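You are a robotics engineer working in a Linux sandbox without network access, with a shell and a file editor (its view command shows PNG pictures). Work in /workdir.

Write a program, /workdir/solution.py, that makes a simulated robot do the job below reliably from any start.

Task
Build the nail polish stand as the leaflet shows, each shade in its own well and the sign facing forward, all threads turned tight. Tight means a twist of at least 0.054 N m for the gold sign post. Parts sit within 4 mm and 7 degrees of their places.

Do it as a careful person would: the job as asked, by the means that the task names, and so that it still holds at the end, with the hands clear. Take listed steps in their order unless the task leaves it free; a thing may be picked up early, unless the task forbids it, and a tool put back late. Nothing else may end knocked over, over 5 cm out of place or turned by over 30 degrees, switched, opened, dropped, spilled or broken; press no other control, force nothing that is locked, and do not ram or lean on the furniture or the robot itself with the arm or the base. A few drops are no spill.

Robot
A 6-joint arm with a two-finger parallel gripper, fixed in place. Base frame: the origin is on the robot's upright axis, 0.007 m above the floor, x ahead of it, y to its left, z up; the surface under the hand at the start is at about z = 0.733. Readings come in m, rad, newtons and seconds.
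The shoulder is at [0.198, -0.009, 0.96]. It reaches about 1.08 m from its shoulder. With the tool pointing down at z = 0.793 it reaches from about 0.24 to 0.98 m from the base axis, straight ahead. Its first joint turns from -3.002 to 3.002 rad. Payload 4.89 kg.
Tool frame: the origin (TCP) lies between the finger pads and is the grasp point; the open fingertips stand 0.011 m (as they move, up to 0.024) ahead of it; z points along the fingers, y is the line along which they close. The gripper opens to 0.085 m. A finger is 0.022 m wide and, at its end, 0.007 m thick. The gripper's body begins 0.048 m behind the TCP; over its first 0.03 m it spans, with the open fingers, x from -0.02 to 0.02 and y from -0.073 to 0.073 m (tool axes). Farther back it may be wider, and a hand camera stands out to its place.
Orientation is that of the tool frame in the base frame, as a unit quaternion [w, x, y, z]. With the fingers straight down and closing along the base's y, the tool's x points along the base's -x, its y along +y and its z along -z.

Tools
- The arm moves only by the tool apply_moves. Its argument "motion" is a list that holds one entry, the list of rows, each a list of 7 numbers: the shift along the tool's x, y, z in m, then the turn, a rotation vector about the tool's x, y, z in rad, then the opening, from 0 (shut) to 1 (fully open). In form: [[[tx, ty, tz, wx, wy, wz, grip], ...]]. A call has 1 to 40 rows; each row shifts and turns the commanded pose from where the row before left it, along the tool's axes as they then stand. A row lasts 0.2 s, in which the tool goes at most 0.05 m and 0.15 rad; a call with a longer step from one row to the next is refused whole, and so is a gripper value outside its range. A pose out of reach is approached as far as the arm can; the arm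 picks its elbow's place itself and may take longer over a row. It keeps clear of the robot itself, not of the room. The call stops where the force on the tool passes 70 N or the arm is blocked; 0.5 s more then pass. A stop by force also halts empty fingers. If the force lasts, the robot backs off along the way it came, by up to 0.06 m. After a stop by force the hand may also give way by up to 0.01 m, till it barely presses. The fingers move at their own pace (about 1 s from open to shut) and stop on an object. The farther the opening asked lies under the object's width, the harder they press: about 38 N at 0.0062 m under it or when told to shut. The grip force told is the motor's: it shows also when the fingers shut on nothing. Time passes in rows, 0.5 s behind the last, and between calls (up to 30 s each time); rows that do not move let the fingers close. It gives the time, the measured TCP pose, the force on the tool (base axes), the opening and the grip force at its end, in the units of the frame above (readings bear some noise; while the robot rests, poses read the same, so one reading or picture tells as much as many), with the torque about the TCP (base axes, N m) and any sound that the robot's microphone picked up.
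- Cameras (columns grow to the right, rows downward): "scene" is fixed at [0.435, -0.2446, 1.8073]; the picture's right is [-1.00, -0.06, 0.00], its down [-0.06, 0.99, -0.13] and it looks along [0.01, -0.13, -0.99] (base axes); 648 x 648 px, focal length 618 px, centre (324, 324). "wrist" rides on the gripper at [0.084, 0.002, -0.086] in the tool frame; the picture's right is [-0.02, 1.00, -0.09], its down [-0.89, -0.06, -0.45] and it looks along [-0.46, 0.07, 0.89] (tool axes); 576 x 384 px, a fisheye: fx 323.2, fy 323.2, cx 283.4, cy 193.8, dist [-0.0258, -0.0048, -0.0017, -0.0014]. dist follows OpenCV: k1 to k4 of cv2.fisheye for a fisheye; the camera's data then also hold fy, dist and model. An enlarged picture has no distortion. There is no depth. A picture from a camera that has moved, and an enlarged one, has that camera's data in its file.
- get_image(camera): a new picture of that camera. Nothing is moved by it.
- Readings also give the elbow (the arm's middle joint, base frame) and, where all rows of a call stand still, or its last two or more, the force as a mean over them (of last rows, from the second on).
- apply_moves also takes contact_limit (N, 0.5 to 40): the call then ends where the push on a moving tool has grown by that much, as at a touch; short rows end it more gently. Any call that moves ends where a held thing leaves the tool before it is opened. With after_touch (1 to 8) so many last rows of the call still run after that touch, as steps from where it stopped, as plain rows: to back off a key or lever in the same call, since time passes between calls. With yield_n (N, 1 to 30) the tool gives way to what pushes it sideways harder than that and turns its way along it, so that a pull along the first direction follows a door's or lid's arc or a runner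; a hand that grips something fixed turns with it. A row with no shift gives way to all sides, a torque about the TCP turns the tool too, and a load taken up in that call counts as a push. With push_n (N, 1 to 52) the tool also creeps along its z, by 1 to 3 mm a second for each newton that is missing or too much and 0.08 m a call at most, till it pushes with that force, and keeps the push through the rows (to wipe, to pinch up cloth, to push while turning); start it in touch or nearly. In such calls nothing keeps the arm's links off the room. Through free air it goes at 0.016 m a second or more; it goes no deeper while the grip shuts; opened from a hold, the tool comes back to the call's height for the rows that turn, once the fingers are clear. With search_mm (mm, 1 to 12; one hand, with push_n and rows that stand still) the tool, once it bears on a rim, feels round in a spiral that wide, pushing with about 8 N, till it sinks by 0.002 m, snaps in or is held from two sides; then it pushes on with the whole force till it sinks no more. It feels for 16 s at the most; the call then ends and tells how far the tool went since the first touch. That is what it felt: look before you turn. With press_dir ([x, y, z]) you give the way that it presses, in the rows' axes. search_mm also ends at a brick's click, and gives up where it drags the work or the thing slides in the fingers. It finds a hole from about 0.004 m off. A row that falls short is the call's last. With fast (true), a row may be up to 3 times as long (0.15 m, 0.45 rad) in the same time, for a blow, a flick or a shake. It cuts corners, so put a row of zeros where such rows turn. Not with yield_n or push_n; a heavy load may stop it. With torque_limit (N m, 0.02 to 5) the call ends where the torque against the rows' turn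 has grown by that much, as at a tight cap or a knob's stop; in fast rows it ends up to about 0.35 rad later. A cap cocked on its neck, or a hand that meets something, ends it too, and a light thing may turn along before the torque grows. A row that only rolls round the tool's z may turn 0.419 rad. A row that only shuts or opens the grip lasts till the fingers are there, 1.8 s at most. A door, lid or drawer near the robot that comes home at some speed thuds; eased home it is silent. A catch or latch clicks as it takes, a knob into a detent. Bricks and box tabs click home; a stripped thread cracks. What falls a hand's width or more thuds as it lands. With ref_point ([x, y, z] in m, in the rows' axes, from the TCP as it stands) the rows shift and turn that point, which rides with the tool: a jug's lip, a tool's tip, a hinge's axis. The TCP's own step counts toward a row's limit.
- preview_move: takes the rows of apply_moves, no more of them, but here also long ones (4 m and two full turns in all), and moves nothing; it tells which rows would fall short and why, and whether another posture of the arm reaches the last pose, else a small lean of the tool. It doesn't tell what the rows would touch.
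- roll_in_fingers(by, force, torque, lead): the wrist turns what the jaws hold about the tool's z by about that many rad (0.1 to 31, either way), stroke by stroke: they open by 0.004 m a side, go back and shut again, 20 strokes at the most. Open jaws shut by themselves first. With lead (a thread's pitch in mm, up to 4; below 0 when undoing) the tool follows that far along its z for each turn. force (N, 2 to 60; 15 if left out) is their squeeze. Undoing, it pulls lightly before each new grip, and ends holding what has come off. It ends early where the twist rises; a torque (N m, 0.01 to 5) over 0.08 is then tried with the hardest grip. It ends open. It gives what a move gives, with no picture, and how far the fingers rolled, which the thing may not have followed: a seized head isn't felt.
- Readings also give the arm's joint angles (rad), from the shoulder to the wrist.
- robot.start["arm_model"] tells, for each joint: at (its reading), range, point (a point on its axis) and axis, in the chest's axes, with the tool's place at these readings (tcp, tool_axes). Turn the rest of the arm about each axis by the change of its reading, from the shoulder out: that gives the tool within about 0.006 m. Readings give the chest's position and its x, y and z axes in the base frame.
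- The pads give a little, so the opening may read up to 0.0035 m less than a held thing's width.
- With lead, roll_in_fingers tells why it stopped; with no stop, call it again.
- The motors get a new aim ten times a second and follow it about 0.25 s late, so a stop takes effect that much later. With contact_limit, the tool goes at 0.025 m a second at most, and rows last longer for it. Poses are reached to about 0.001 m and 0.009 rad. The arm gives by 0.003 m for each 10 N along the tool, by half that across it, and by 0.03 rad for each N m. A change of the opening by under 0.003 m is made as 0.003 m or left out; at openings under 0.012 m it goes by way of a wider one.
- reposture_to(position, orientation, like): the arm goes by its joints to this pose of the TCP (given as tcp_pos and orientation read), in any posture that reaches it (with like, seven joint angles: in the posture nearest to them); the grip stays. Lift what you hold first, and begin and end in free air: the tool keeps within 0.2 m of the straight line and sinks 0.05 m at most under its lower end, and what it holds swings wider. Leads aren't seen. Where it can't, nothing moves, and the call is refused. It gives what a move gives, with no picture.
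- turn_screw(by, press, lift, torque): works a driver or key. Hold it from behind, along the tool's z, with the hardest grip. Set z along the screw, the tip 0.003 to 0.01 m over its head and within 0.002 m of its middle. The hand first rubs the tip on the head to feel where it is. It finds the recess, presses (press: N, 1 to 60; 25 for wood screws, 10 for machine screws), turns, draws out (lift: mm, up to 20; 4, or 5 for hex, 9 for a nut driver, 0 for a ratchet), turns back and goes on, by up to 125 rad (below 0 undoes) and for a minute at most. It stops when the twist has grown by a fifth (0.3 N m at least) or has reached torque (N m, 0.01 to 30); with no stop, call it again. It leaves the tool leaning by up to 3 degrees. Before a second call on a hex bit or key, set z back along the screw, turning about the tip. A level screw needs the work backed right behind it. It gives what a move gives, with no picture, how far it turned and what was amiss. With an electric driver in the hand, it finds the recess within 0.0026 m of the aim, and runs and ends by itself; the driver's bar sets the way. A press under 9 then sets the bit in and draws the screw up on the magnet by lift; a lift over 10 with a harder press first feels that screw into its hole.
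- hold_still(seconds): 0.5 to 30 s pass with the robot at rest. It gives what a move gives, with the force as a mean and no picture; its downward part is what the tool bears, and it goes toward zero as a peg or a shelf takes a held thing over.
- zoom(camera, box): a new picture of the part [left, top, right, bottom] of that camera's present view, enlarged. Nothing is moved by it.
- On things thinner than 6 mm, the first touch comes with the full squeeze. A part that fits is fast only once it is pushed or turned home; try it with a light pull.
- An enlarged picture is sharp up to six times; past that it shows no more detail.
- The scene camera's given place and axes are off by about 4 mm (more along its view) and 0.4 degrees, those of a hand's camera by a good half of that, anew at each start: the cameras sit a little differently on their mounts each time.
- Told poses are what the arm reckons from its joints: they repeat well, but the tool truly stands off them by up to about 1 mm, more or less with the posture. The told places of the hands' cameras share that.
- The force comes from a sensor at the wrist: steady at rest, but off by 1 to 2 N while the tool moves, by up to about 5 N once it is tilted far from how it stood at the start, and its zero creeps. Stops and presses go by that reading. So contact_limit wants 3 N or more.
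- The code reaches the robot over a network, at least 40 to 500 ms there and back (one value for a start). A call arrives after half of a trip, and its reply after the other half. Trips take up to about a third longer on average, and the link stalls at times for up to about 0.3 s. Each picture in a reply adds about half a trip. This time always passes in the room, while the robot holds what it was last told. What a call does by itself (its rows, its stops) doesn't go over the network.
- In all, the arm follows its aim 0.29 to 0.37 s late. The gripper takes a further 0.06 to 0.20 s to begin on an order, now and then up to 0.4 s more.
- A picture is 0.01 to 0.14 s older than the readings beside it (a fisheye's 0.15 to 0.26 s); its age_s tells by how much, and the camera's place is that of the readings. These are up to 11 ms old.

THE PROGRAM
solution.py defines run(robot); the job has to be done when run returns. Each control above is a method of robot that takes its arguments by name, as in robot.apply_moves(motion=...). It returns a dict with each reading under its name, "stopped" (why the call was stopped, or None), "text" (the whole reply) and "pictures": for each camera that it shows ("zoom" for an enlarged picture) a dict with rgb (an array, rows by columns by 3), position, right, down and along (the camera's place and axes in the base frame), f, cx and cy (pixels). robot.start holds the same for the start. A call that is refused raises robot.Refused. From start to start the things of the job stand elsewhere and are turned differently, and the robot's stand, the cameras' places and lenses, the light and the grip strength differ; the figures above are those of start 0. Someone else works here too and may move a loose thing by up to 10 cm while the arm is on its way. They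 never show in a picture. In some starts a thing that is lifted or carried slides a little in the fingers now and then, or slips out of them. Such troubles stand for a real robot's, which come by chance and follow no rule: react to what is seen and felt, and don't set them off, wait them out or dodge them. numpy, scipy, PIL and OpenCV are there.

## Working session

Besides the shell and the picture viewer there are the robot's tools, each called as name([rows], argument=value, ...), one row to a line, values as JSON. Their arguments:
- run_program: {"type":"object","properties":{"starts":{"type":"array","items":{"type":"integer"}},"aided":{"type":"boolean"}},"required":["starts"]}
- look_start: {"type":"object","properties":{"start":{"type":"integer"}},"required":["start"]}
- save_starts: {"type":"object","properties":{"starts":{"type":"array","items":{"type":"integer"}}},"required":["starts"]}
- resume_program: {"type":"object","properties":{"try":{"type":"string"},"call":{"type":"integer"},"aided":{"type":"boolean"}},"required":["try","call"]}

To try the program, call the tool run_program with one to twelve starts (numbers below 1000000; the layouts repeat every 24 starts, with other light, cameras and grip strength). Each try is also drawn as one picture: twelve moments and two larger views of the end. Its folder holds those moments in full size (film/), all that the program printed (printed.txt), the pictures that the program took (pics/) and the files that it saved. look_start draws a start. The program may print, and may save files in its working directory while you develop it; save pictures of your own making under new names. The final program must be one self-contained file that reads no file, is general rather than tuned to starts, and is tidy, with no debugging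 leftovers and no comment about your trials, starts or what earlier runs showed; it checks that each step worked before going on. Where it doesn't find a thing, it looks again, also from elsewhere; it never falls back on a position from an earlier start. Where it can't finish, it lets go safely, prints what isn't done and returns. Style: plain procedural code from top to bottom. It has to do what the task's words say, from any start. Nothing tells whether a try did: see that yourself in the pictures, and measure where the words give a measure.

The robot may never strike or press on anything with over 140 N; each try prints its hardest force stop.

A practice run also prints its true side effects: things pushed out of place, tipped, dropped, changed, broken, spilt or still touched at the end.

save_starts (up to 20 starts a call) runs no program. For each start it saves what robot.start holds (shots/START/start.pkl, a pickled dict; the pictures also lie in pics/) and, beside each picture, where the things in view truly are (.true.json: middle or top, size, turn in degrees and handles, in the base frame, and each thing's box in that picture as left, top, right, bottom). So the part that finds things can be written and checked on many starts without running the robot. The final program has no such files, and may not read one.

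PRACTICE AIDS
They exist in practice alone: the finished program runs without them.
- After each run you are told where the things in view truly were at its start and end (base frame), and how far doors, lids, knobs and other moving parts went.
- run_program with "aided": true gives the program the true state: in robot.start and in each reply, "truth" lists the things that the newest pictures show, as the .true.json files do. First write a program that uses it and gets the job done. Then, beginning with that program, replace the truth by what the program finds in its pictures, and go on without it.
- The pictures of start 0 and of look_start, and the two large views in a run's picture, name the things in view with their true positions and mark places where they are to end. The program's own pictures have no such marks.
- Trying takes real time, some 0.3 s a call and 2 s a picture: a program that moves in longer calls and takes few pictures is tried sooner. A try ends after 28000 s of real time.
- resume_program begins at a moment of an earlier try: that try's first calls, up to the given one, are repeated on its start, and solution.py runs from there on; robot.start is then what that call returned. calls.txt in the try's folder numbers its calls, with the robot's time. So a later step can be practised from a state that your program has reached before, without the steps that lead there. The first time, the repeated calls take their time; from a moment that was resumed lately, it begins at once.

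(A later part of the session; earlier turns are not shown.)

run_program(starts=[60,64,30,31])

```text
start 60: the program ran to its end; ended at 728 s after 252 calls; force stops 0; side effects: none; picture: runs/027_start60/film.png
truly, at the start (base frame, m): pink stepped side middle [0.348, -0.58, 0.805], turned -85.0 degrees; pink stepped side middle [0.353, -0.636, 0.805], turned -85.0 degrees; cream bottle rail middle [0.307, -0.37, 0.763], turned 9.0 degrees; cream bottle rail middle [0.284, -0.443, 0.763], turned -163.0 degrees; cream bottle rail middle [0.295, -0.526, 0.763], turned 8.0 degrees; red nail polish middle [0.607, -0.361, 0.79], turned -52.0 degrees; orange nail polish middle [0.818, -0.537, 0.79], turned -142.0 degrees; yellow nail polish middle [0.941, -0.451, 0.79], turned 106.0 degrees; pink nail polish middle [0.661, -0.372, 0.79], turned 51.0 degrees; green nail polish middle [0.924, -0.54, 0.79], turned 83.0 degrees; teal nail polish middle [0.772, -0.308, 0.79], turned 164.0 degrees; blue nail polish middle [0.733, -0.437, 0.79], turned 36.0 degrees; purple nail polish middle [0.534, -0.336, 0.79], turned 142.0 degrees; white nail polish middle [0.915, -0.336, 0.79], turned 19.0 degrees; grey nail polish middle [0.454, -0.39, 0.79], turned -45.0 degrees; brown nail polish middle [0.867, -0.316, 0.79], turned 43.0 degrees
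truly, at the end (base frame, m): pink stepped side middle [0.348, -0.58, 0.805], turned -85.0 degrees; pink stepped side middle [0.353, -0.636, 0.805], turned -85.0 degrees; cream bottle rail middle [0.307, -0.37, 0.763], turned 9.0 degrees; cream bottle rail middle [0.284, -0.443, 0.763], turned -163.0 degrees; cream bottle rail middle [0.295, -0.526, 0.763], turned 8.0 degrees; red nail polish middle [0.607, -0.361, 0.79], turned -52.0 degrees; orange nail polish middle [0.818, -0.537, 0.79], turned -142.0 degrees; yellow nail polish middle [0.941, -0.451, 0.79], turned 106.0 degrees; pink nail polish middle [0.661, -0.372, 0.79], turned 51.0 degrees; green nail polish middle [0.924, -0.54, 0.79], turned 83.0 degrees; teal nail polish middle [0.772, -0.308, 0.79], turned 164.0 degrees; blue nail polish middle [0.733, -0.437, 0.79], turned 36.0 degrees; purple nail polish middle [0.534, -0.336, 0.79], turned 142.0 degrees; white nail polish middle [0.915, -0.336, 0.79], turned 19.0 degrees; grey nail polish middle [0.454, -0.39, 0.79], turned -45.0 degrees; brown nail polish middle [0.867, -0.316, 0.79], turned 43.0 degrees
Stopped: not found: post. Not done: left post, right post, left side, right side, front rail, middle rail, back rail, white bottle, grey bottle, brown bottle, black bottle, green bottle, teal bottle, blue bottle, purple bottle, red bottle, orange bottle, yellow bottle, pink bottle, sign, the closing check.

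start 64: the program ran to its end; ended at 1245 s after 526 calls; force stops 0; side effects: none; picture: runs/027_start64/film.png
truly, at the start (base frame, m): pink stepped side middle [0.297, -0.572, 0.814], turned -91.0 degrees; pink stepped side middle [0.297, -0.629, 0.814], turned -91.0 degrees; cream bottle rail middle [0.266, -0.36, 0.771], turned 0.0 degrees; cream bottle rail middle [0.249, -0.447, 0.771], turned 3.0 degrees; cream bottle rail middle [0.275, -0.522, 0.771], turned -6.0 degrees; red nail polish middle [0.752, -0.385, 0.799], turned 58.0 degrees; orange nail polish middle [0.489, -0.353, 0.799], turned -40.0 degrees; yellow nail polish middle [0.668, -0.469, 0.799], turned -35.0 degrees; pink nail polish middle [0.698, -0.569, 0.799], turned -27.0 degrees; green nail polish middle [0.577, -0.407, 0.799], turned -20.0 degrees; teal nail polish middle [0.565, -0.36, 0.799], turned -57.0 degrees; blue nail polish middle [0.879, -0.567, 0.799], turned -108.0 degrees; purple nail polish middle [0.878, -0.353, 0.799], turned 21.0 degrees; white nail polish middle [0.792, -0.359, 0.799], turned -119.0 degrees; grey nail polish middle [0.811, -0.406, 0.799], turned 35.0 degrees; brown nail polish middle [0.882, -0.426, 0.799], turned -132.0 degrees
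truly, at the end (base frame, m): pink stepped side middle [0.62, -0.517, 0.818], turned 179.0 degrees; pink stepped side middle [0.425, -0.514, 0.818], turned 179.0 degrees; cream bottle rail middle [0.524, -0.47, 0.799], turned -1.0 degrees; cream bottle rail middle [0.522, -0.562, 0.863], turned -1.0 degrees; cream bottle rail middle [0.523, -0.516, 0.831], turned -1.0 degrees; red nail polish middle [0.589, -0.471, 0.831], turned 55.0 degrees; orange nail polish middle [0.545, -0.47, 0.831], turned -37.0 degrees; yellow nail polish middle [0.502, -0.469, 0.831], turned -124.0 degrees; pink nail polish middle [0.457, -0.469, 0.831], turned -78.0 degrees; green nail polish middle [0.589, -0.517, 0.862], turned -18.0 degrees; teal nail polish middle [0.545, -0.516, 0.862], turned -58.0 degrees; blue nail polish middle [0.501, -0.516, 0.862], turned -130.0 degrees; purple nail polish middle [0.457, -0.515, 0.862], turned 23.0 degrees; white nail polish middle [0.588, -0.564, 0.894], turned -109.0 degrees; grey nail polish middle [0.544, -0.562, 0.894], turned 34.0 degrees; brown nail polish middle [0.5, -0.561, 0.894], turned -168.0 degrees
The stand is built.

start 30: the program ran to its end; ended at 1286 s after 500 calls; force stops 0; side effects: none; picture: runs/027_start30/film.png
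truly, at the start (base frame, m): pink stepped side middle [0.183, -0.548, 0.808], turned -89.0 degrees; pink stepped side middle [0.184, -0.603, 0.808], turned -89.0 degrees; cream bottle rail middle [0.161, -0.352, 0.766], turned 3.0 degrees; cream bottle rail middle [0.157, -0.418, 0.766], turned 1.0 degrees; cream bottle rail middle [0.146, -0.5, 0.766], turned 175.0 degrees; red nail polish middle [0.501, -0.334, 0.793], turned 144.0 degrees; orange nail polish middle [0.686, -0.583, 0.793], turned -167.0 degrees; yellow nail polish middle [0.578, -0.5, 0.793], turned -148.0 degrees; pink nail polish middle [0.565, -0.321, 0.793], turned -157.0 degrees; green nail polish middle [0.732, -0.431, 0.793], turned -145.0 degrees; teal nail polish middle [0.652, -0.544, 0.793], turned -42.0 degrees; blue nail polish middle [0.74, -0.345, 0.793], turned 9.0 degrees; purple nail polish middle [0.537, -0.361, 0.793], turned -28.0 degrees; white nail polish middle [0.373, -0.325, 0.793], turned -94.0 degrees; grey nail polish middle [0.371, -0.364, 0.793], turned 110.0 degrees; brown nail polish middle [0.46, -0.295, 0.78], turned -164.0 degrees
truly, at the end (base frame, m): pink stepped side middle [0.307, -0.487, 0.812], turned -180.0 degrees; pink stepped side middle [0.497, -0.488, 0.812], turned 180.0 degrees; cream bottle rail middle [0.402, -0.533, 0.856], turned 0.0 degrees; cream bottle rail middle [0.402, -0.488, 0.825], turned 0.0 degrees; cream bottle rail middle [0.402, -0.443, 0.794], turned 180.0 degrees; red nail polish middle [0.467, -0.443, 0.824], turned 142.0 degrees; orange nail polish middle [0.424, -0.443, 0.824], turned -173.0 degrees; yellow nail polish middle [0.381, -0.443, 0.824], turned -121.0 degrees; pink nail polish middle [0.338, -0.443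, 0.824], turned -157.0 degrees; green nail polish middle [0.466, -0.489, 0.855], turned -150.0 degrees; teal nail polish middle [0.424, -0.488, 0.855], turned -48.0 degrees; blue nail polish middle [0.381, -0.488, 0.855], turned 6.0 degrees; purple nail polish middle [0.338, -0.488, 0.855], turned -36.0 degrees; white nail polish middle [0.467, -0.532, 0.886], turned -98.0 degrees; grey nail polish middle [0.424, -0.533, 0.886], turned 108.0 degrees; brown nail polish middle [0.381, -0.532, 0.886], turned -166.0 degrees
The stand is built.

start 31: the program ran to its end; ended at 1368 s after 520 calls; force stops 0; side effects: none; picture: runs/027_start31/film.png
truly, at the start (base frame, m): pink stepped side middle [0.162, -0.65, 0.8], turned -95.0 degrees; pink stepped side middle [0.156, -0.681, 0.8], turned -84.0 degrees; cream bottle rail middle [0.136, -0.432, 0.758], turned 178.0 degrees; cream bottle rail middle [0.15, -0.519, 0.758], turned -7.0 degrees; cream bottle rail middle [0.121, -0.585, 0.758], turned 1.0 degrees; red nail polish middle [0.586, -0.573, 0.785], turned -16.0 degrees; orange nail polish middle [0.752, -0.505, 0.785], turned -88.0 degrees; yellow nail polish middle [0.745, -0.691, 0.785], turned -106.0 degrees; pink nail polish middle [0.391, -0.47, 0.785], turned 12.0 degrees; green nail polish middle [0.728, -0.476, 0.785], turned -113.0 degrees; teal nail polish middle [0.487, -0.45, 0.785], turned -86.0 degrees; blue nail polish middle [0.479, -0.493, 0.785], turned 101.0 degrees; purple nail polish middle [0.431, -0.449, 0.785], turned -164.0 degrees; white nail polish middle [0.546, -0.579, 0.785], turned 143.0 degrees; grey nail polish middle [0.667, -0.624, 0.785], turned 98.0 degrees; brown nail polish middle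 [0.618, -0.466, 0.785], turned -27.0 degrees
truly, at the end (base frame, m): pink stepped side middle [0.292, -0.606, 0.805], turned 175.0 degrees; pink stepped side middle [0.484, -0.625, 0.805], turned 174.0 degrees; cream bottle rail middle [0.392, -0.571, 0.786], turned 174.0 degrees; cream bottle rail middle [0.384, -0.661, 0.849], turned -5.0 degrees; cream bottle rail middle [0.388, -0.616, 0.817], turned -6.0 degrees; red nail polish middle [0.457, -0.577, 0.817], turned -18.0 degrees; orange nail polish middle [0.414, -0.574, 0.817], turned -94.0 degrees; yellow nail polish middle [0.37, -0.568, 0.817], turned -151.0 degrees; pink nail polish middle [0.328, -0.565, 0.817], turned 9.0 degrees; green nail polish middle [0.453, -0.623, 0.848], turned -136.0 degrees; teal nail polish middle [0.41, -0.618, 0.848], turned -89.0 degrees; blue nail polish middle [0.367, -0.614, 0.848], turned 102.0 degrees; purple nail polish middle [0.323, -0.609, 0.848], turned -150.0 degrees; white nail polish middle [0.448, -0.668, 0.88], turned 176.0 degrees; grey nail polish middle [0.406, -0.663, 0.88], turned 95.0 degrees; brown nail polish middle [0.362, -0.659, 0.88], turned -23.0 degrees
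The stand is built.
```

```bash
cd /workdir && ls runs/027_start60 | head -20; ./lg 60 | cut -c1-200 | head -120
```

```text
calls.txt
film
film.png
log.txt
pics
printed.txt
solution.py
state_76.pkl
views
[13 35s] plate 0.9194115397956555 [ 0.5658 -0.5124  0.7713] 0.9973304780409729
[16 43s] leaflet [ 28.36 269.92 -28.42   0.    -0.   174.4 ] 59.58008276293906
[16 43s] 0.16617306316535638 ['red', 'orange', 'yellow', 'pink', 'green', 'teal', 'blue', 'purple', 'white', 'grey', 'brown', 'black']
[76 177s]   spot rail 3 [0.92, 0.91, 0.9]
[76 177s]   found rail 0.92 [274.3 -94.6 -16.2] [ 0.2844 -0.4424  0.7638] [-0.  0.  1.]
[76 177s]   found rail 0.91 [271.2 -10.7 -16.1] [ 0.2948 -0.5257  0.7639] [-0. -0.  1.]
[76 177s]   found rail 0.9 [ 245.4 -164.5  -16.2] [ 0.3072 -0.3702  0.7638] [0. 0. 1.]
[76 177s]   spot post 2 [0.94, 0.9, 0.4, 0.33]
[76 177s]   found post 0.94 [340.2  93.9 -15.9] [ 0.2352 -0.6361  0.8429] [-0. -0.  1.]
[76 177s]   found post 0.9 [338.5  39.8 -16.2] [ 0.2322 -0.582   0.8426] [-0. -0.  1.]
[76 177s]   spot side 2 [0.87, 0.85, 0.33]
[76 177s]   found side 0.87 [222.7  47.5 -16.2] [ 0.3482 -0.5796  0.8064] [-0.  0.  1.]
[76 177s]   found side 0.85 [222.7 103.8 -16.2] [ 0.3531 -0.6357  0.8064] [-0.  0.  1.]
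[76 177s]   spot bottle 12 [0.92, 0.88, 0.87, 0.88, 0.86, 0.86, 0.84, 0.84, 0.82, 0.77, 0.72, 0.65, 0.36, 0.37]
[76 177s]   found bottle 0.92 [-379.   -28.8  -15.3] [ 0.9409 -0.4511  0.7922] [-0. -0.  1.]
[76 177s]   found bottle 0.88 [-363.2 -146.   -15.1] [ 0.915  -0.3357  0.7923] [-0. -0.  1.]
[76 177s]   found bottle 0.88 [-248.9   45.5  -15.5] [ 0.8178 -0.5364  0.7919] [-0. -0.  1.]
[76 177s]   found bottle 0.87 [ -53.7 -148.4  -15.8] [ 0.6065 -0.3603  0.7917] [-0. -0.  1.]
[76 177s]   found bottle 0.86 [  16.1 -178.7  -16.2] [ 0.5342 -0.3362  0.7913] [-0. -0.  1.]
[76 177s]   found bottle 0.86 [-222.6 -186.4  -15.8] [ 0.7714 -0.3078  0.7916] [-0. -0.  1.]
[76 177s]   found bottle 0.84 [-353.9   58.5  -15.7] [ 0.9235 -0.5402  0.7917] [-0. -0.  1.]
[76 177s]   found bottle 0.84 [-173.5  -60.7  -15.7] [ 0.7334 -0.4372  0.7917] [-0. -0.  1.]
[76 177s]   found bottle 0.82 [-317.1 -169.7  -15.6] [ 0.867  -0.3161  0.7919] [-0. -0.  1.]
[76 177s]   found bottle 0.77 [ -61.9 -179.2  -15.8] [ 0.6119 -0.329   0.7917] [-0. -0.  1.]
[76 177s]   found bottle 0.72 [-107.5 -132.4  -15.3] [ 0.6615 -0.3716  0.7921] [-0. -0.  1.]
[76 177s]   found bottle 0.65 [ 100.7 -132.1  -16.6] [ 0.4541 -0.3901  0.7908] [-0. -0.  1.]
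[76 177s]   spot sign 1 [0.86]
[76 177s]   found sign 0.86 [-232.   156.5  -27.9] [ 0.8111 -0.6505  0.7705] [0. 0. 1.]
[76 177s]   named yellow bottle [165.8936 159.4116  32.7515] [165.8936 159.4116  32.7515]
[76 177s]   named white bottle [174.4761 187.7969 186.5845] [174.4761 187.7969 186.5845]
[76 177s]   named orange bottle [186.5127 112.8516  47.5015] [186.5127 112.8516  47.5015]
[76 177s]   named red bottle [151.1816  55.2539  50.1929] [151.1816  55.2539  50.1929]
[76 177s]   named purple bottle [118.4766  65.918  159.4746] [118.4766  65.918  159.4746]
[76 177s]   named teal bottle [ 50.8135 151.2695 166.    ] [ 50.8135 151.2695 166.    ]
[76 177s]   named green bottle [ 49.75   125.7197  62.6006] [ 49.75   125.7197  62.6006]
[76 177s]   named blue bottle [ 50.6729  70.1172 156.8359] [ 50.6729  70.1172 156.8359]
[76 177s]   named brown bottle [91.334  66.9668 48.9678] [91.334  66.9668 48.9678]
[76 177s]   named black bottle [50.6152 55.7236 57.502 ] [50.6152 55.7236 57.502 ]
[76 177s]   named pink bottle [177.6548 128.521  143.2344] [177.6548 128.521  143.2344]
[76 177s]   named grey bottle [103.9961 115.2812 120.5215] [103.9961 115.2812 120.5215]
[76 177s] SAVE stock real 258 cpu 68
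[76 177s] STEP early sign 0 [-231.9  156.5  -28.2] cost 0.75 total 1.49 [-211.2   48.3  -15.6]
[78 216s]   glance sign 78 0.9 [ 0.26 -0.16  0.    0.   -0.    2.1 ]
[80 225s]   glance sign 80 0.74 [ 0.02  0.    0.    0.    0.   -0.9 ]
[81 228s]   shut 0.0049 0.004644366616128547 [-0.4, -1.7, -1.3]
[83 231s]   hold 83 0.81 [ 0.15 -0.81  0.2   2.1   0.    0.2 ] 0.0049
[83 231s]   level 0.179 0 12
[85 240s]   hold 85 0.64 [ 4.49 -0.29  3.99  2.7   0.    1.  ] 0.0049
[87 245s]     pressed [-0.36  0.08  7.6   5.2   8.    1.9 ] [-0.6, -1.6, -0.2] True
[90 252s]   glance sign 90 0.86 [ 0.74  0.39  0.    0.   -0.   -4.6 ]
[90 252s] STEP left post 0 [338.5  39.7 -15.6] True cost 0.00 total 0.00 spare 0.016 
[92 259s]   glance post 92 0.92 [ 0.31 -0.13  0.    0.   -0.    0.  ]
[94 264s]   glance post 94 0.91 [-0.21 -0.04 -0.    0.    0.   -0.6 ]
[95 266s]   shut 0.0136 0.013735467226422726 [-0.2, 0.0, 0.7]
[97 270s]   hold 97 0.91 [ 0.01  0.12  0.15  1.6  -0.   -0.  ] 0.0136
[97 270s]   level 0.179 0 16
[98 270s] apply_moves {} wrist_force: [0.3, -0.3, 0.3]|ft_torque: [0.03, 0.05, 0.01]|grip_width: 0.0|heard: thud|stopped in row 12: the held thing left the tool; the commanded pose is now the measured
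[98 273s]   FLY stopped in row 12: the held thing left the tool; the commanded pose is now the measured one [ 132.07 -372.2  -125.87    1.8    -0.2    66.3 ] [ 0.2351 -0.5802  1.1001]
[100 279s] FIND AGAIN post [335.3  40.1 179.9]
[110 304s]   below [0.47, 0.44, 0.46, 0.46, 0.46, 0.52, 0.39, 0.44, 0.41, 0.44, 0.39, 0.45, 0.49, 0.43, 0.58, 0.53, 0.58, 0.6, 0.89, 0.89, 0.89, 0.89]
[110 304s] STEP left post 1 [337.7  40.3 -15.6] True cost 0.02 total 0.02 spare 0.016 
[112 314s]   glance post 112 0.91 [ 0.4   0.02  0.   -0.    0.    0.2 ]
[114 319s]   glance post 114 0.92 [ 0.1  -0.04  0.    0.   -0.   -0.3 ]
[115 321s]   shut 0.0136 0.013735467226422726 [-0.6, -0.1, 0.5]
[117 325s]   hold 117 0.92 [ 0.07 -0.19 -0.27 -2.5  -0.   -0.  ] 0.0136
[117 325s]   level 0.179 0 16
[118 325s] apply_moves {} wrist_force: [-0.1, -0.3, 0.1]|ft_torque: [0.0, -0.01, 0.03]|grip_width: 0.0|heard: thud|stopped in row 28: the held thing left the tool; the commanded pose is now the measur
[118 331s]   FLY stopped in row 28: the held thing left the tool; the commanded pose is now the measured one [   0.92    0.57 -121.3     4.3     1.      0.9 ] [ 0.632  -0.5789  1.0978]
[120 337s] FIND AGAIN post [-59.3  71.3 177.3]
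[130 362s]   below [0.41, 0.31, 0.3, 0.24, 0.32, 0.19, 0.24, 0.24, 0.26, 0.25, 0.25, 0.26, 0.22, 0.27, 0.27, 0.29, 0.3, 0.29, 0.27, 0.25, 0.23, 0.27]
[130 362s]   spot post 1 [0.61, 0.51, 0.35]
[190 528s]   spot post 1 [0.6, 0.38, 0.36]
[251 696s]   spot post 1 [0.61, 0.37, 0.36]
[251 696s] Traceback (most recent call last):
  File "solution.py", line 1934, in run
    build(steps)
    ~~~~~^^^^^^^
  File "solution.py", line 1902, in build
    step["part"] = build_in(step)
                   ~~~~~~~~^^^^^^
  File "solution.py", line 1867, in build_in
    find_again(part)
    ~~~~~~~~~~^^^^^^
  File "solution.py", line 1314, in find_again
    take_stock(views, np.array(stations[0][:2]) + [[-0.25], [0.25]])
    ~~~~~~~~~~^^^^^^^^^^^^^^^^^^^^^^^^^^^^^^^^^^^^^^^^^^^^^^^^^^^^^^
  File "solution.py", line 1296, in take_stock
    raise RuntimeError("not found: " + ", ".join(missing))
RuntimeError: not found: post
```

View /workdir/runs/027_start60/film.png

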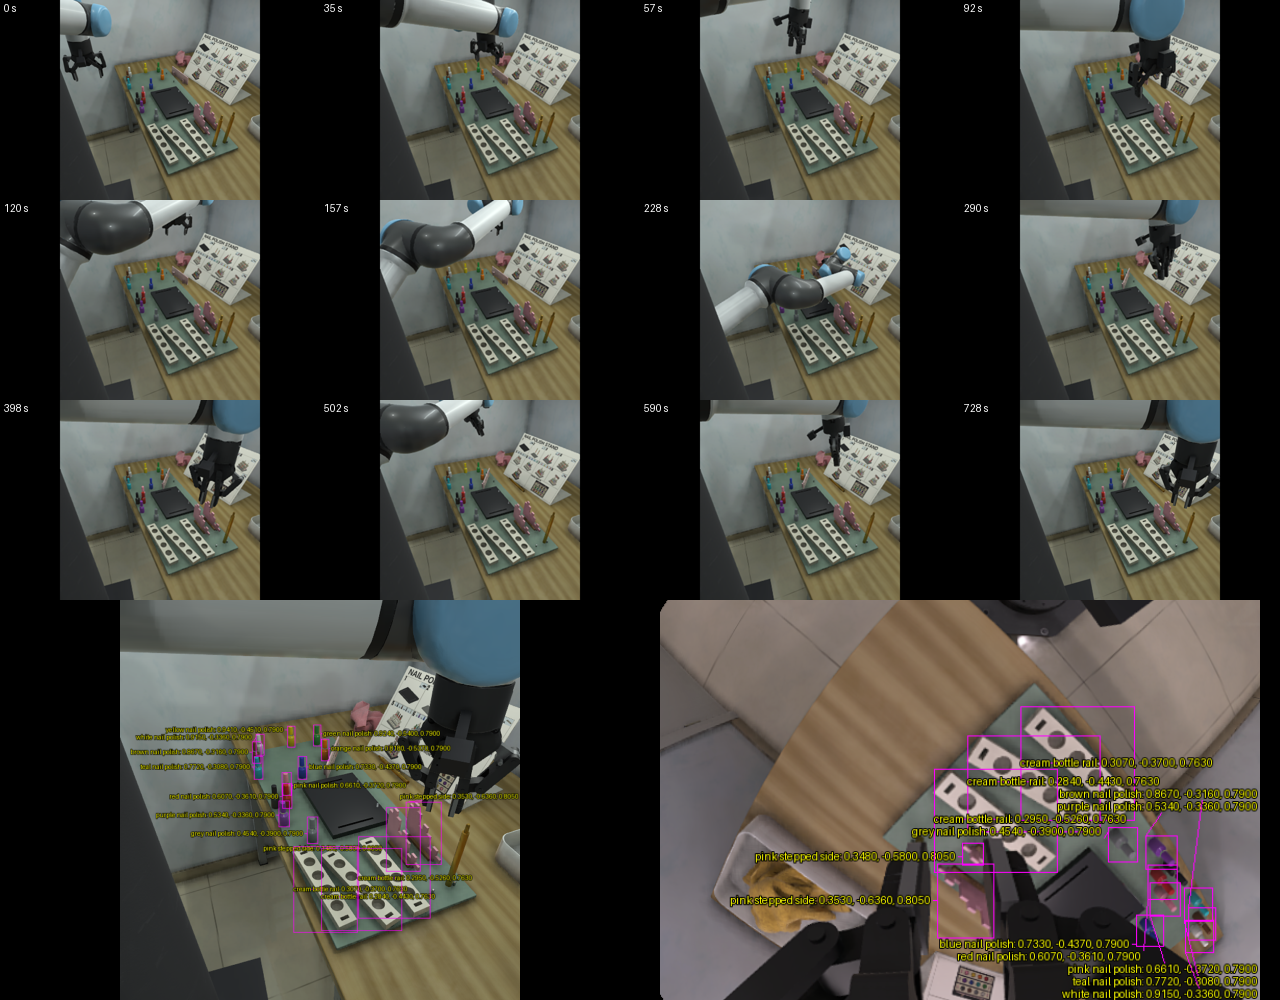

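```bash
cd /workdir && cat src/45_fit.py src/50_find.py src/55_detect.py
```

```text
# ------------------------------------------------- fitting shapes to pictures

def facing_edges(part, eye):
    """Which samples of the part's outline and sharp creases face an eye, and which are outline."""
    edges = BENCH["edges"][part["kind"]]
    sight = unit(carry(inverse(part["pose"]), eye) - edges[:, 0])
    facing = np.einsum("nk,njk->nj", sight, edges[:, 2:])
    outline = (facing[:, 0] > 0) != (facing[:, 1] > 0)
    crease = (facing.min(axis=1) > 0.12) & ((edges[:, 2] * edges[:, 3]).sum(axis=1) < 0.1)
    chosen = np.flatnonzero((outline | crease) & (np.abs((sight * edges[:, 1]).sum(axis=1)) < 0.97))
    return chosen[~hidden(body_of(part), carry(part["pose"], edges[chosen, 0]), eye, -0.6 * MM)], outline


def visible_edges(part, view, others=None):
    """The part's edge samples that a view can show, with their pixels and directions."""
    edges, frame, eye = BENCH["edges"][part["kind"]], part["pose"], view["pose"][:3, 3]
    chosen, outline = facing_edges(part, eye)
    points = carry(frame, edges[chosen, 0])
    pixels, seen = project(view, points)
    if others is not None:
        seen &= ~hidden(others, points + 2 * MM * unit(eye - points), eye, 0.5 * MM)
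    seen &= ~hidden(view["hand"], points, eye, MM)
    edges, points, pixels = edges[chosen[seen]], points[seen], pixels[seen]
    along = unit(project(view, points + MM * edges[:, 1] @ frame[:3, :3].T)[0] - pixels)
    normal = along[:, ::-1] * [1, -1]
    outward = project(view, points + MM * (edges[:, 2] + edges[:, 3]) @ frame[:3, :3].T)[0] - pixels
    normal *= np.where((normal * outward).sum(axis=1) < 0, -1, 1)[:, None]
    return dict(view=view, local=edges[:, 0], pixels=pixels, along=along, normal=normal,
                outline=outline[chosen[seen]],
                metres=(points - eye) @ view["pose"][:3, 2] / view["f"])


def seek_edges(found, reach):
    """Add the three clearest picture edges across each sample, with their worth."""
    span = int(np.clip(reach / np.median(found["metres"]), 4, 70))
    ticks = np.arange(-span - 4, span + 5)
    spots = (found["pixels"][:, None, None] + found["normal"][:, None, None] * ticks[:, None, None]
             + found["along"][:, None, None] * np.array([-2.4, -1.2, 0, 1.2, 2.4])[:, None])
    profile = sample(found["view"]["rgb"], spots).mean(axis=2)
    slope = np.linalg.norm(ndimage.gaussian_filter1d(profile, 0.8, axis=1, order=1), axis=-1)
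    before, here, after = slope[:, 3:-5], slope[:, 4:-4], slope[:, 5:-3]
    contrast = here / (profile[:, 4:-4].mean(axis=-1) + 30)
    worth = np.where((here > before) & (here >= after), contrast ** 2 / (contrast ** 2 + 0.05 ** 2), 0)
    offset = ticks[4:-4] + 0.5 * (after - before) / np.maximum(2 * here - before - after, 1e-6)
    best = np.argsort(-worth * (1 - 0.3 * np.abs(ticks[4:-4]) / span), axis=1)[:, :3]
    found.update(offsets=np.take_along_axis(offset, best, 1), worth=np.take_along_axis(worth, best, 1))
    return found


def edge_errors(found, frame, spread, grow=1.0):
    """Per sample: its place, its distance from the likeliest edge, that one's gradient, a weight."""
    view, points = found["view"], carry(frame, found["local"] * grow)
    pixels = project(view, points)[0]
    moved = ((pixels - found["pixels"]) * found["normal"]).sum(axis=1)
    misses = (moved[:, None] - found["offsets"]) * found["metres"][:, None]
    spread = np.maximum(spread, 0.7 * found["metres"])[:, None]
    weights = found["worth"] / (1 + (misses / spread) ** 2) ** 2
    pick = np.arange(len(points)), weights.argmax(axis=1)
    lean = ((pixels - view["centre"]) * found["normal"]).sum(axis=1) / view["f"]
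    gradient = np.column_stack([found["normal"], -lean]) @ view["pose"][:3, :3].T
    return points, misses[pick], gradient, weights[pick]


def gather_edges(part, views, others, reach):
    middles = body_of(part)[0][:, :3, 3]
    found = [visible_edges(part, view, others) for view in views if project(view, middles)[1].any()]
    return [seek_edges(each, reach) for each in found if len(each["local"]) > 5]


def match(found, frame):
    """The share of samples that lie on a picture edge, in the directions where it is least."""
    faint = [dict(each, worth=each["worth"] / (0.09 + 0.91 * each["worth"])) for each in found]
    _, _, gradient, weights = joined([edge_errors(each, frame, 1.5 * MM) for each in faint])
    shares = eigvalsh(gradient.T * weights @ gradient, gradient.T @ gradient + 1e-6 * np.eye(3))
    return float(shares[:2].mean() * len(weights) / (len(weights) + 6))


def fit(part, views, freedom, reaches, others=None, about=None):
    """Move a part onto its edges in the views; returns how well they match, 0 to 1.

    freedom gives the likely error of its pose (three shifts, three turns) in the
    frame about, which by default is level and at the part's origin."""
    about = pose(part["pose"][:3, 3]) if about is None else about
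    first, change = inverse(about) @ part["pose"], np.zeros(6)
    stiffness = np.diag((MM / np.maximum(freedom, 1e-7)) ** 2)
    for reach in reaches:
        found = gather_edges(part, views, others, reach)
        if not found:
            return 0.0
        for spread in reach * np.array([0.8, 0.6, 0.45, 0.35, 0.3]):
            points, misses, gradient, weights = joined(
                [edge_errors(each, part["pose"], spread) for each in found])
            gradient = gradient @ about[:3, :3]
            arms = carry(inverse(about), points) - change[:3]
            slopes = np.hstack([gradient, np.cross(arms, gradient)])
            change -= np.linalg.solve(slopes.T * weights @ slopes + stiffness,
                                      slopes.T @ (weights * misses) + stiffness @ change)
            part["pose"] = about @ pose(change[:3], turn(change[3:])) @ first
    return match(found, part["pose"])


def settle(part, views, others, leans=1):
    """Fit a loose part, letting it lean only where the pictures clearly say so.

    leans is the number of first guesses at how it may lean."""
    middle, first = pose(middle_of(part)), part["pose"]
    part["match"] = fit(part, views, [0.01, 0.01, 0.002, 0, 0, 0.1], [0.008, 0.004, 0.0025], others, middle)
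    for lean in 0.1 * np.array([[0, 0], [1, 0], [-1, 0], [0, 1], [0, -1]])[:leans] @ first[:3, :2].T:
        if part["match"] < 0.8:
            leaning = dict(part, pose=middle @ pose(axes=turn(lean)) @ inverse(middle) @ first)
            leaning["match"] = fit(leaning, views, [0.01] * 3 + [0.1] * 3,
                                   [0.014, 0.01, 0.006, 0.004, 0.0025][2 * lean.any():], others, middle)
            if leaning["match"] > part["match"] + 0.08:
                part.update(leaning)
    if part["kind"] in ROUND and abs(part["pose"][2, 2]) < 0.7:
        part["pose"] = part["pose"] @ level_pose([0, 0, 0], heading(part["pose"][2]) - np.pi / 2)
    return part["match"]


def fit_lens(parts, views, reaches):
    """Solve for the kit's size and the hand camera's true mounting along with the parts' places."""
    likely = [0.05] + [0.004] * 3 + [0.008] * 3 + [0.01, 0.01, 0.01, 0.1] * len(parts)
    stiffness = np.diag((MM / np.array(likely)) ** 2)
    for reach in reaches:
        found, grow = [gather_edges(part, views, bodies(parts, part), reach) for part in parts], 1.0
        for spread in reach * np.array([0.8, 0.6, 0.45, 0.35, 0.3]):
            known = np.r_[BENCH["scale"] * grow - 1, ARM["lens"][:3, 3],
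                          turn_vector(ARM["lens"][:3, :3]), np.zeros(4 * len(parts))]
            matrix, pull = stiffness.copy(), stiffness @ known
            for index, part in enumerate(parts):
                columns = np.r_[0:7, 7 + 4 * index:11 + 4 * index]
                for each in found[index]:
                    points, misses, gradient, weights = edge_errors(each, part["pose"], spread, grow)
                    arms, camera = points - part["pose"][:3, 3], each["view"]["pose"]
                    local = gradient @ camera[:3, :3]
                    slopes = np.column_stack([(arms * gradient).sum(axis=1), -local,
                                              -np.cross(carry(inverse(camera), points), local),
                                              gradient, np.cross(arms, gradient)[:, 2]])
                    matrix[np.ix_(columns, columns)] += slopes.T * weights @ slopes
                    pull[columns] += slopes.T @ (weights * misses)
            step = -np.linalg.solve(matrix, pull)
            grow *= 1 + step[0]
            ARM["lens"] = ARM["lens"] @ pose(step[1:4], turn(step[4:7]))
            for part, move in zip(parts, step[7:].reshape(-1, 4)):
                part["pose"] = pose(part["pose"][:3, 3] + move[:3], turn(UP * move[3]) @ part["pose"][:3, :3])
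            for view in views:
                view["pose"] = view["told"] @ ARM["lens"]
        build_shapes(BENCH["scale"] * grow)

# ---------------------------------------------------------- finding the bench

def beyond(kind, local):
    """How far points in a flat part's frame lie outside its rim."""
    solid = BENCH["solids"][kind][0]
    return (np.abs(local[..., :2] - solid[:2]) - solid[3:5]).max(axis=-1)


def table_height():
    return BENCH["mat"][2, 3] - size("plate_h") - size("mat_h")


def ground(points):
    """Height of the table, mat, plate or rail under points."""
    heights = np.full(len(points), table_height())
    for part in parts_of("mat", "plate", "rail"):
        over = beyond(part["kind"], carry(inverse(part["pose"]), points)) < 0
        solid = BENCH["solids"][part["kind"]][0]
        heights[over] = np.maximum(heights[over], part["pose"][2, 3] + solid[2] + solid[5])
    return heights


def find_mat(views, level):
    """Rough pose of the base plate, from the green mat round it."""
    cell, reach = 0.008, 70
    xs, ys = np.arange(-0.7, 1.5, cell), np.arange(-1.4, 1.4, cell)
    grid = np.stack([*np.meshgrid(xs, ys), np.full((len(ys), len(xs)), level)], axis=-1)
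    votes = np.zeros(grid.shape[:2], np.float32)
    for view in views:
        pixels, seen = project(view, grid)
        colour = sample(cv2.GaussianBlur(view["rgb"], (0, 0), 1.0), pixels) + 6
        green = np.log(colour[..., 1] / (0.75 * colour[..., 0] + 0.25 * colour[..., 2]))
        green[colour[..., 1] < 40] = 0
        split = np.percentile(green[seen], 98) - 0.12 if seen.any() else 0
        votes += seen * np.clip((green - split) / 0.06, -1, 1)
    ticks = np.arange(-reach, reach + 1) * cell
    around = np.stack(np.meshgrid(ticks, ticks), axis=-1)
    best = (-np.inf, None)
    for yaw in np.radians(np.arange(0, 360, 3)):
        local = around @ turn(UP * yaw)[:2, :2]
        off_mat, on_plate = beyond("mat", local), beyond("plate", local) < 0
        pattern = np.where(on_plate, -1.5, np.where(off_mat < 0, 1.0, -0.7 * (off_mat < 0.05)))
        pattern = (pattern / np.abs(pattern).sum()).astype(np.float32)
        _, score, _, (column, row) = cv2.minMaxLoc(cv2.matchTemplate(votes, pattern, cv2.TM_CCORR))
        if score > best[0]:
            best = (score, level_pose(grid[row + reach, column + reach], yaw))
    return best[1]



# ---------------------------------------------------------- finding the parts

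CELL, LAYER = 2 * MM, 4 * MM
SURE = 0.6


def resting(kind, axes):
    """The pose of a part, turned like this, that rests on level ground round the origin."""
    points = BENCH["edges"][kind][:, 0] @ axes.T
    middle = (points.min(axis=0) + points.max(axis=0)) / 2
    return pose([-middle[0], -middle[1], -points[:, 2].min()], axes)


def resting_poses(kind):
    """The ways in which a part can rest, upright first."""
    quarter = np.pi / 2
    lean = np.arctan2(size("socket_r") - size("sign_back"), size("sign_h") - size("socket_h"))
    turns = dict(bottle=[[quarter, 0, 0]], post=[[quarter, 0, 0]],
                 side=[[0, quarter, 0], [0, -quarter, 0]],
                 rail=[[quarter, 0, 0], [2 * quarter, 0, 0]],
                 sign=[[quarter, 0, 0], [-quarter, 0, 0], [-quarter - lean, 0, 0]])[kind]
    return [resting(kind, turn(vector)) for vector in [[0, 0, 0]] + turns]


def propped_poses(kind):
    """The ways in which a part can be left on top of others, or propped on them with its lowest point down."""
    points = BENCH["edges"][kind][:, 0]
    arms = points[::9] - middle_of(dict(kind=kind, pose=np.eye(4)))
    ups = unit(np.random.default_rng(0).normal(size=(3000, 3)))
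    if kind in ROUND:
        ups = unit(np.column_stack([0 * ups[:, 0], np.abs(ups[:, 1]), ups[:, 2]]))
    poses = [shifted(rest, UP * lift) for rest in resting_poses(kind) for lift in np.arange(-0.01, 0.17, 0.01)]
    while len(ups):
        axes = turn(swing(ups[0], UP))
        foot = axes @ points[(points @ ups[0]).argmin()]
        poses += [pose(UP * lift - foot, axes) for lift in ((-0.01, 0, 0.01, 0.02) if kind in ROUND else (0,))]
        ups = ups[np.abs((ups - ups[0]) @ arms.T).max(axis=1) > 9 * MM]
    return poses


def edge_votes(view, frame, known):
    """Per pixel, the five terms of a quadratic form that is large along the edge seen there."""
    rgb = cv2.GaussianBlur(view["rgb"], (0, 0), 1.0)
    field = ((np.gradient(rgb, axis=1) + 1j * np.gradient(rgb, axis=0)) ** 2).sum(axis=-1)
    field = field / (np.abs(field) + (0.025 * (rgb.mean(axis=-1) + 30)) ** 2)
    fresh = np.ones(field.shape, np.uint8)
    for part in known:
        edges = visible_edges(part, view)
        stroke = edges["along"] * 1.75 * MM / edges["metres"][:, None]
        strokes = np.stack([edges["pixels"] - stroke, edges["pixels"] + stroke], axis=1)
        cv2.polylines(fresh, list(np.rint(strokes).astype(np.int32)), False, 0, 7)
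    field = ndimage.gaussian_filter(field * fresh, 1.3)[::2, ::2]
    rows, columns = 2 * np.indices(field.shape)
    ray = unit(np.dstack([columns - view["centre"][0], rows - view["centre"][1], 0 * rows + view["f"]]))
    angle = np.angle(field) / 2
    across = unit(np.cross(ray, np.dstack([-np.sin(angle), np.cos(angle), 0 * angle])))
    axes = view["pose"][:3, :3].T @ frame[:3, :3]
    along, across = np.cross(across, ray) @ axes, across @ axes
    terms = [np.abs(field) * (along[..., i] * along[..., j] - across[..., i] * across[..., j])
             for i, j in ((0, 0), (1, 1), (0, 1), (0, 2), (1, 2))]
    free = np.ones(field.shape, np.uint8)
    for box, half, _ in zip(*view["hand"]):
        pixels, seen = project(view, carry(box, np.array(list(product((-1, 1), repeat=3))) * (half + MM)))
        if seen.any():
            cv2.fillConvexPoly(free, cv2.convexHull(np.rint(pixels / 2).astype(np.int32)), 0)
    return (np.dstack(terms + [free]) * free[..., None]).astype(np.float32)


def edge_volume(views, low, high, known):
    """The views' mean edge votes in cells over a piece of the table (corners in the mat's frame)."""
    frame = BENCH["mat"] @ pose([*low, table_height() - BENCH["mat"][2, 3]])
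    columns, rows = np.ceil((np.array(high) - low) / CELL).astype(int)
    votes = [edge_votes(view, frame, known) for view in views]
    cells = np.zeros((round(0.21 / LAYER), rows, columns, 5), np.float32)
    for layer in range(len(cells)):
        total = np.zeros((rows, columns, 6), np.float32)
        for view, vote in zip(views, votes):
            seen = inverse(view["pose"]) @ frame @ pose(UP * layer * LAYER)
            lens = [[view["f"], 0, view["centre"][0]], [0, view["f"], view["centre"][1]], [0, 0, 2]]
            total += cv2.warpPerspective(vote, lens @ (seen[:3, [0, 1, 3]] * [CELL, CELL, 1]),
                                         (columns, rows), flags=cv2.INTER_LINEAR | cv2.WARP_INVERSE_MAP)
        cells[layer] = total[..., :5] / np.maximum(total[..., 5:] + 1, 4)
    return frame, cells


def pattern_of(samples, count):
    """A random choice of edge samples, as points and tangents, that favours rare directions."""
    rarity = 1 / (((samples[:, 1] @ samples[::7, 1].T) ** 2).mean(axis=1) + 0.05)
    samples = np.random.default_rng(0).choice(samples, count, p=rarity / rarity.sum())
    return samples[:, 0], samples[:, 1]


def forms_of(tangents):
    """The weights with which edges in these directions gather a cell's votes."""
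    x, y, z = np.moveaxis(tangents, -1, 0).astype(np.float32)
    return np.stack([x * x - z * z, y * y - z * z, 2 * x * y, 2 * x * z, 2 * y * z] * (1 + z * z), axis=-1)


def likely_places(volume, kind, rest, count):
    """Candidates for a part that rests like this, where its pattern gathers the most votes."""
    frame, cells = volume
    shown = [facing_edges(dict(kind=kind, pose=rest), np.array([np.cos(angle), np.sin(angle), 1.5]))[0]
             for angle in np.arange(12) * np.pi / 6 + 0.1]
    points, tangents = pattern_of(BENCH["edges"][kind][np.concatenate(shown)], 400)
    points, tangents = carry(rest, points), tangents @ rest[:3, :3].T
    spun = kind in ROUND and rest[2, 2] > 0.9
    stride, radius = (1 if spun else 2), np.linalg.norm(points[:, :2], axis=1).max()
    yaws = np.array([0.0]) if spun else np.arange(0, 2 * np.pi, 2 * CELL / radius)
    spots = np.indices(cells.shape[1:3])[::-1, ::stride, ::stride].reshape(2, -1).T
    floors = ground(frame[:3, 3] + CELL * spots @ frame[:3, :2].T) - frame[2, 3]
    strides = np.array([1, cells.shape[2], cells.shape[1] * cells.shape[2]])
    origins, flat = np.column_stack([spots, np.rint(floors / LAYER)]).astype(int) @ strides, cells.reshape(-1, 5)
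    found = []
    for yaw in yaws:
        offsets = np.rint(points @ turn(UP * yaw).T / [CELL, CELL, LAYER]).astype(int) @ strides
        forms = forms_of(tangents @ turn(UP * yaw).T)
        kept, scores = np.arange(len(spots)), np.zeros(len(spots), np.float32)
        for index, (offset, form) in enumerate(zip(offsets, forms)):
            scores += flat.take(origins[kept] + offset, axis=0, mode="clip") @ form
            if index in ((100, 200) if spun else (20, 50, 100)):
                best = np.argpartition(-scores, len(kept) // 8)[:len(kept) // 8 + 1]
                kept, scores = kept[best], scores[best]
        found.append(np.column_stack([scores / len(forms), spots[kept] * CELL, floors[kept], 0 * kept + yaw]))
    found, places = np.concatenate(found), []
    while len(found) and len(places) < count:
        score, x, y, z, yaw = found[found[:, 0].argmax()]
        places.append(dict(kind=kind, name=kind, state="loose", score=score,
                           pose=frame @ level_pose([x, y, z], yaw) @ rest))
        found = found[(np.hypot(found[:, 1] - x, found[:, 2] - y) > 0.015 + radius / 8)
                      | ((np.abs(wrap(found[:, 4] - yaw)) > 2) & (kind != "rail"))]
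    return places


def clashes(part, parts):
    """Whether a part would share its room with any of these, or with the table."""
    lattice = np.indices((5, 5, 5)).reshape(3, -1).T * 0.32 - 0.64
    frames, halves, _ = body_of(part)
    inner = np.concatenate([carry(frame, lattice * half) for frame, half in zip(frames, halves)])
    sunk = table_height() - outline_of(part)[:, 2].min()
    return sunk > 5 * MM or (distances(bodies(parts), inner) < 0).mean() > 0.1


def best_apart(candidates, known, count):
    """The best matching candidates that have room beside each other and the known parts."""
    chosen = []
    for part in sorted(candidates, key=lambda part: -part["match"]):
        if len(chosen) < count and part["match"] > 0.3 and not clashes(part, known + chosen):
            chosen.append(part)
    return chosen


def spot(kind, count, views, low, high, known):
    """The likeliest parts of a kind that the views show in a piece of the table, and two spares."""
    volume, others, candidates = edge_volume(views, low, high, known), bodies(known), []
    rests = resting_poses(kind)
    for rest in rests + [shifted(rest, UP * 0.01) for rest in rests]:
        for part in likely_places(volume, kind, rest, (count if rest is rests[0] else 1) + 4):
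            settle(part, views, others)
            candidates.append(part)
        chosen = best_apart(candidates, known, count + 2)
        if sum(part["match"] > SURE for part in chosen) >= count:
            return chosen
    propped = [part for rest in propped_poses(kind) for part in likely_places(volume, kind, rest, 3)
               if not clashes(part, known)]
    tried = []
    for part in sorted(propped, key=lambda part: -part["score"]):
        middle = middle_of(part)
        if len(tried) < 60 and sum(length(middle - other) < 0.04 for other in tried) < 6:
            tried.append(middle)
            part["match"] = fit(part, views, [0.01] * 3 + [0.15] * 3, [0.012, 0.008, 0.005, 0.003, 0.0025],
                                others, pose(middle))
            candidates += [part] * (part["match"] > SURE)
    return best_apart(candidates, known, count + 2)
```

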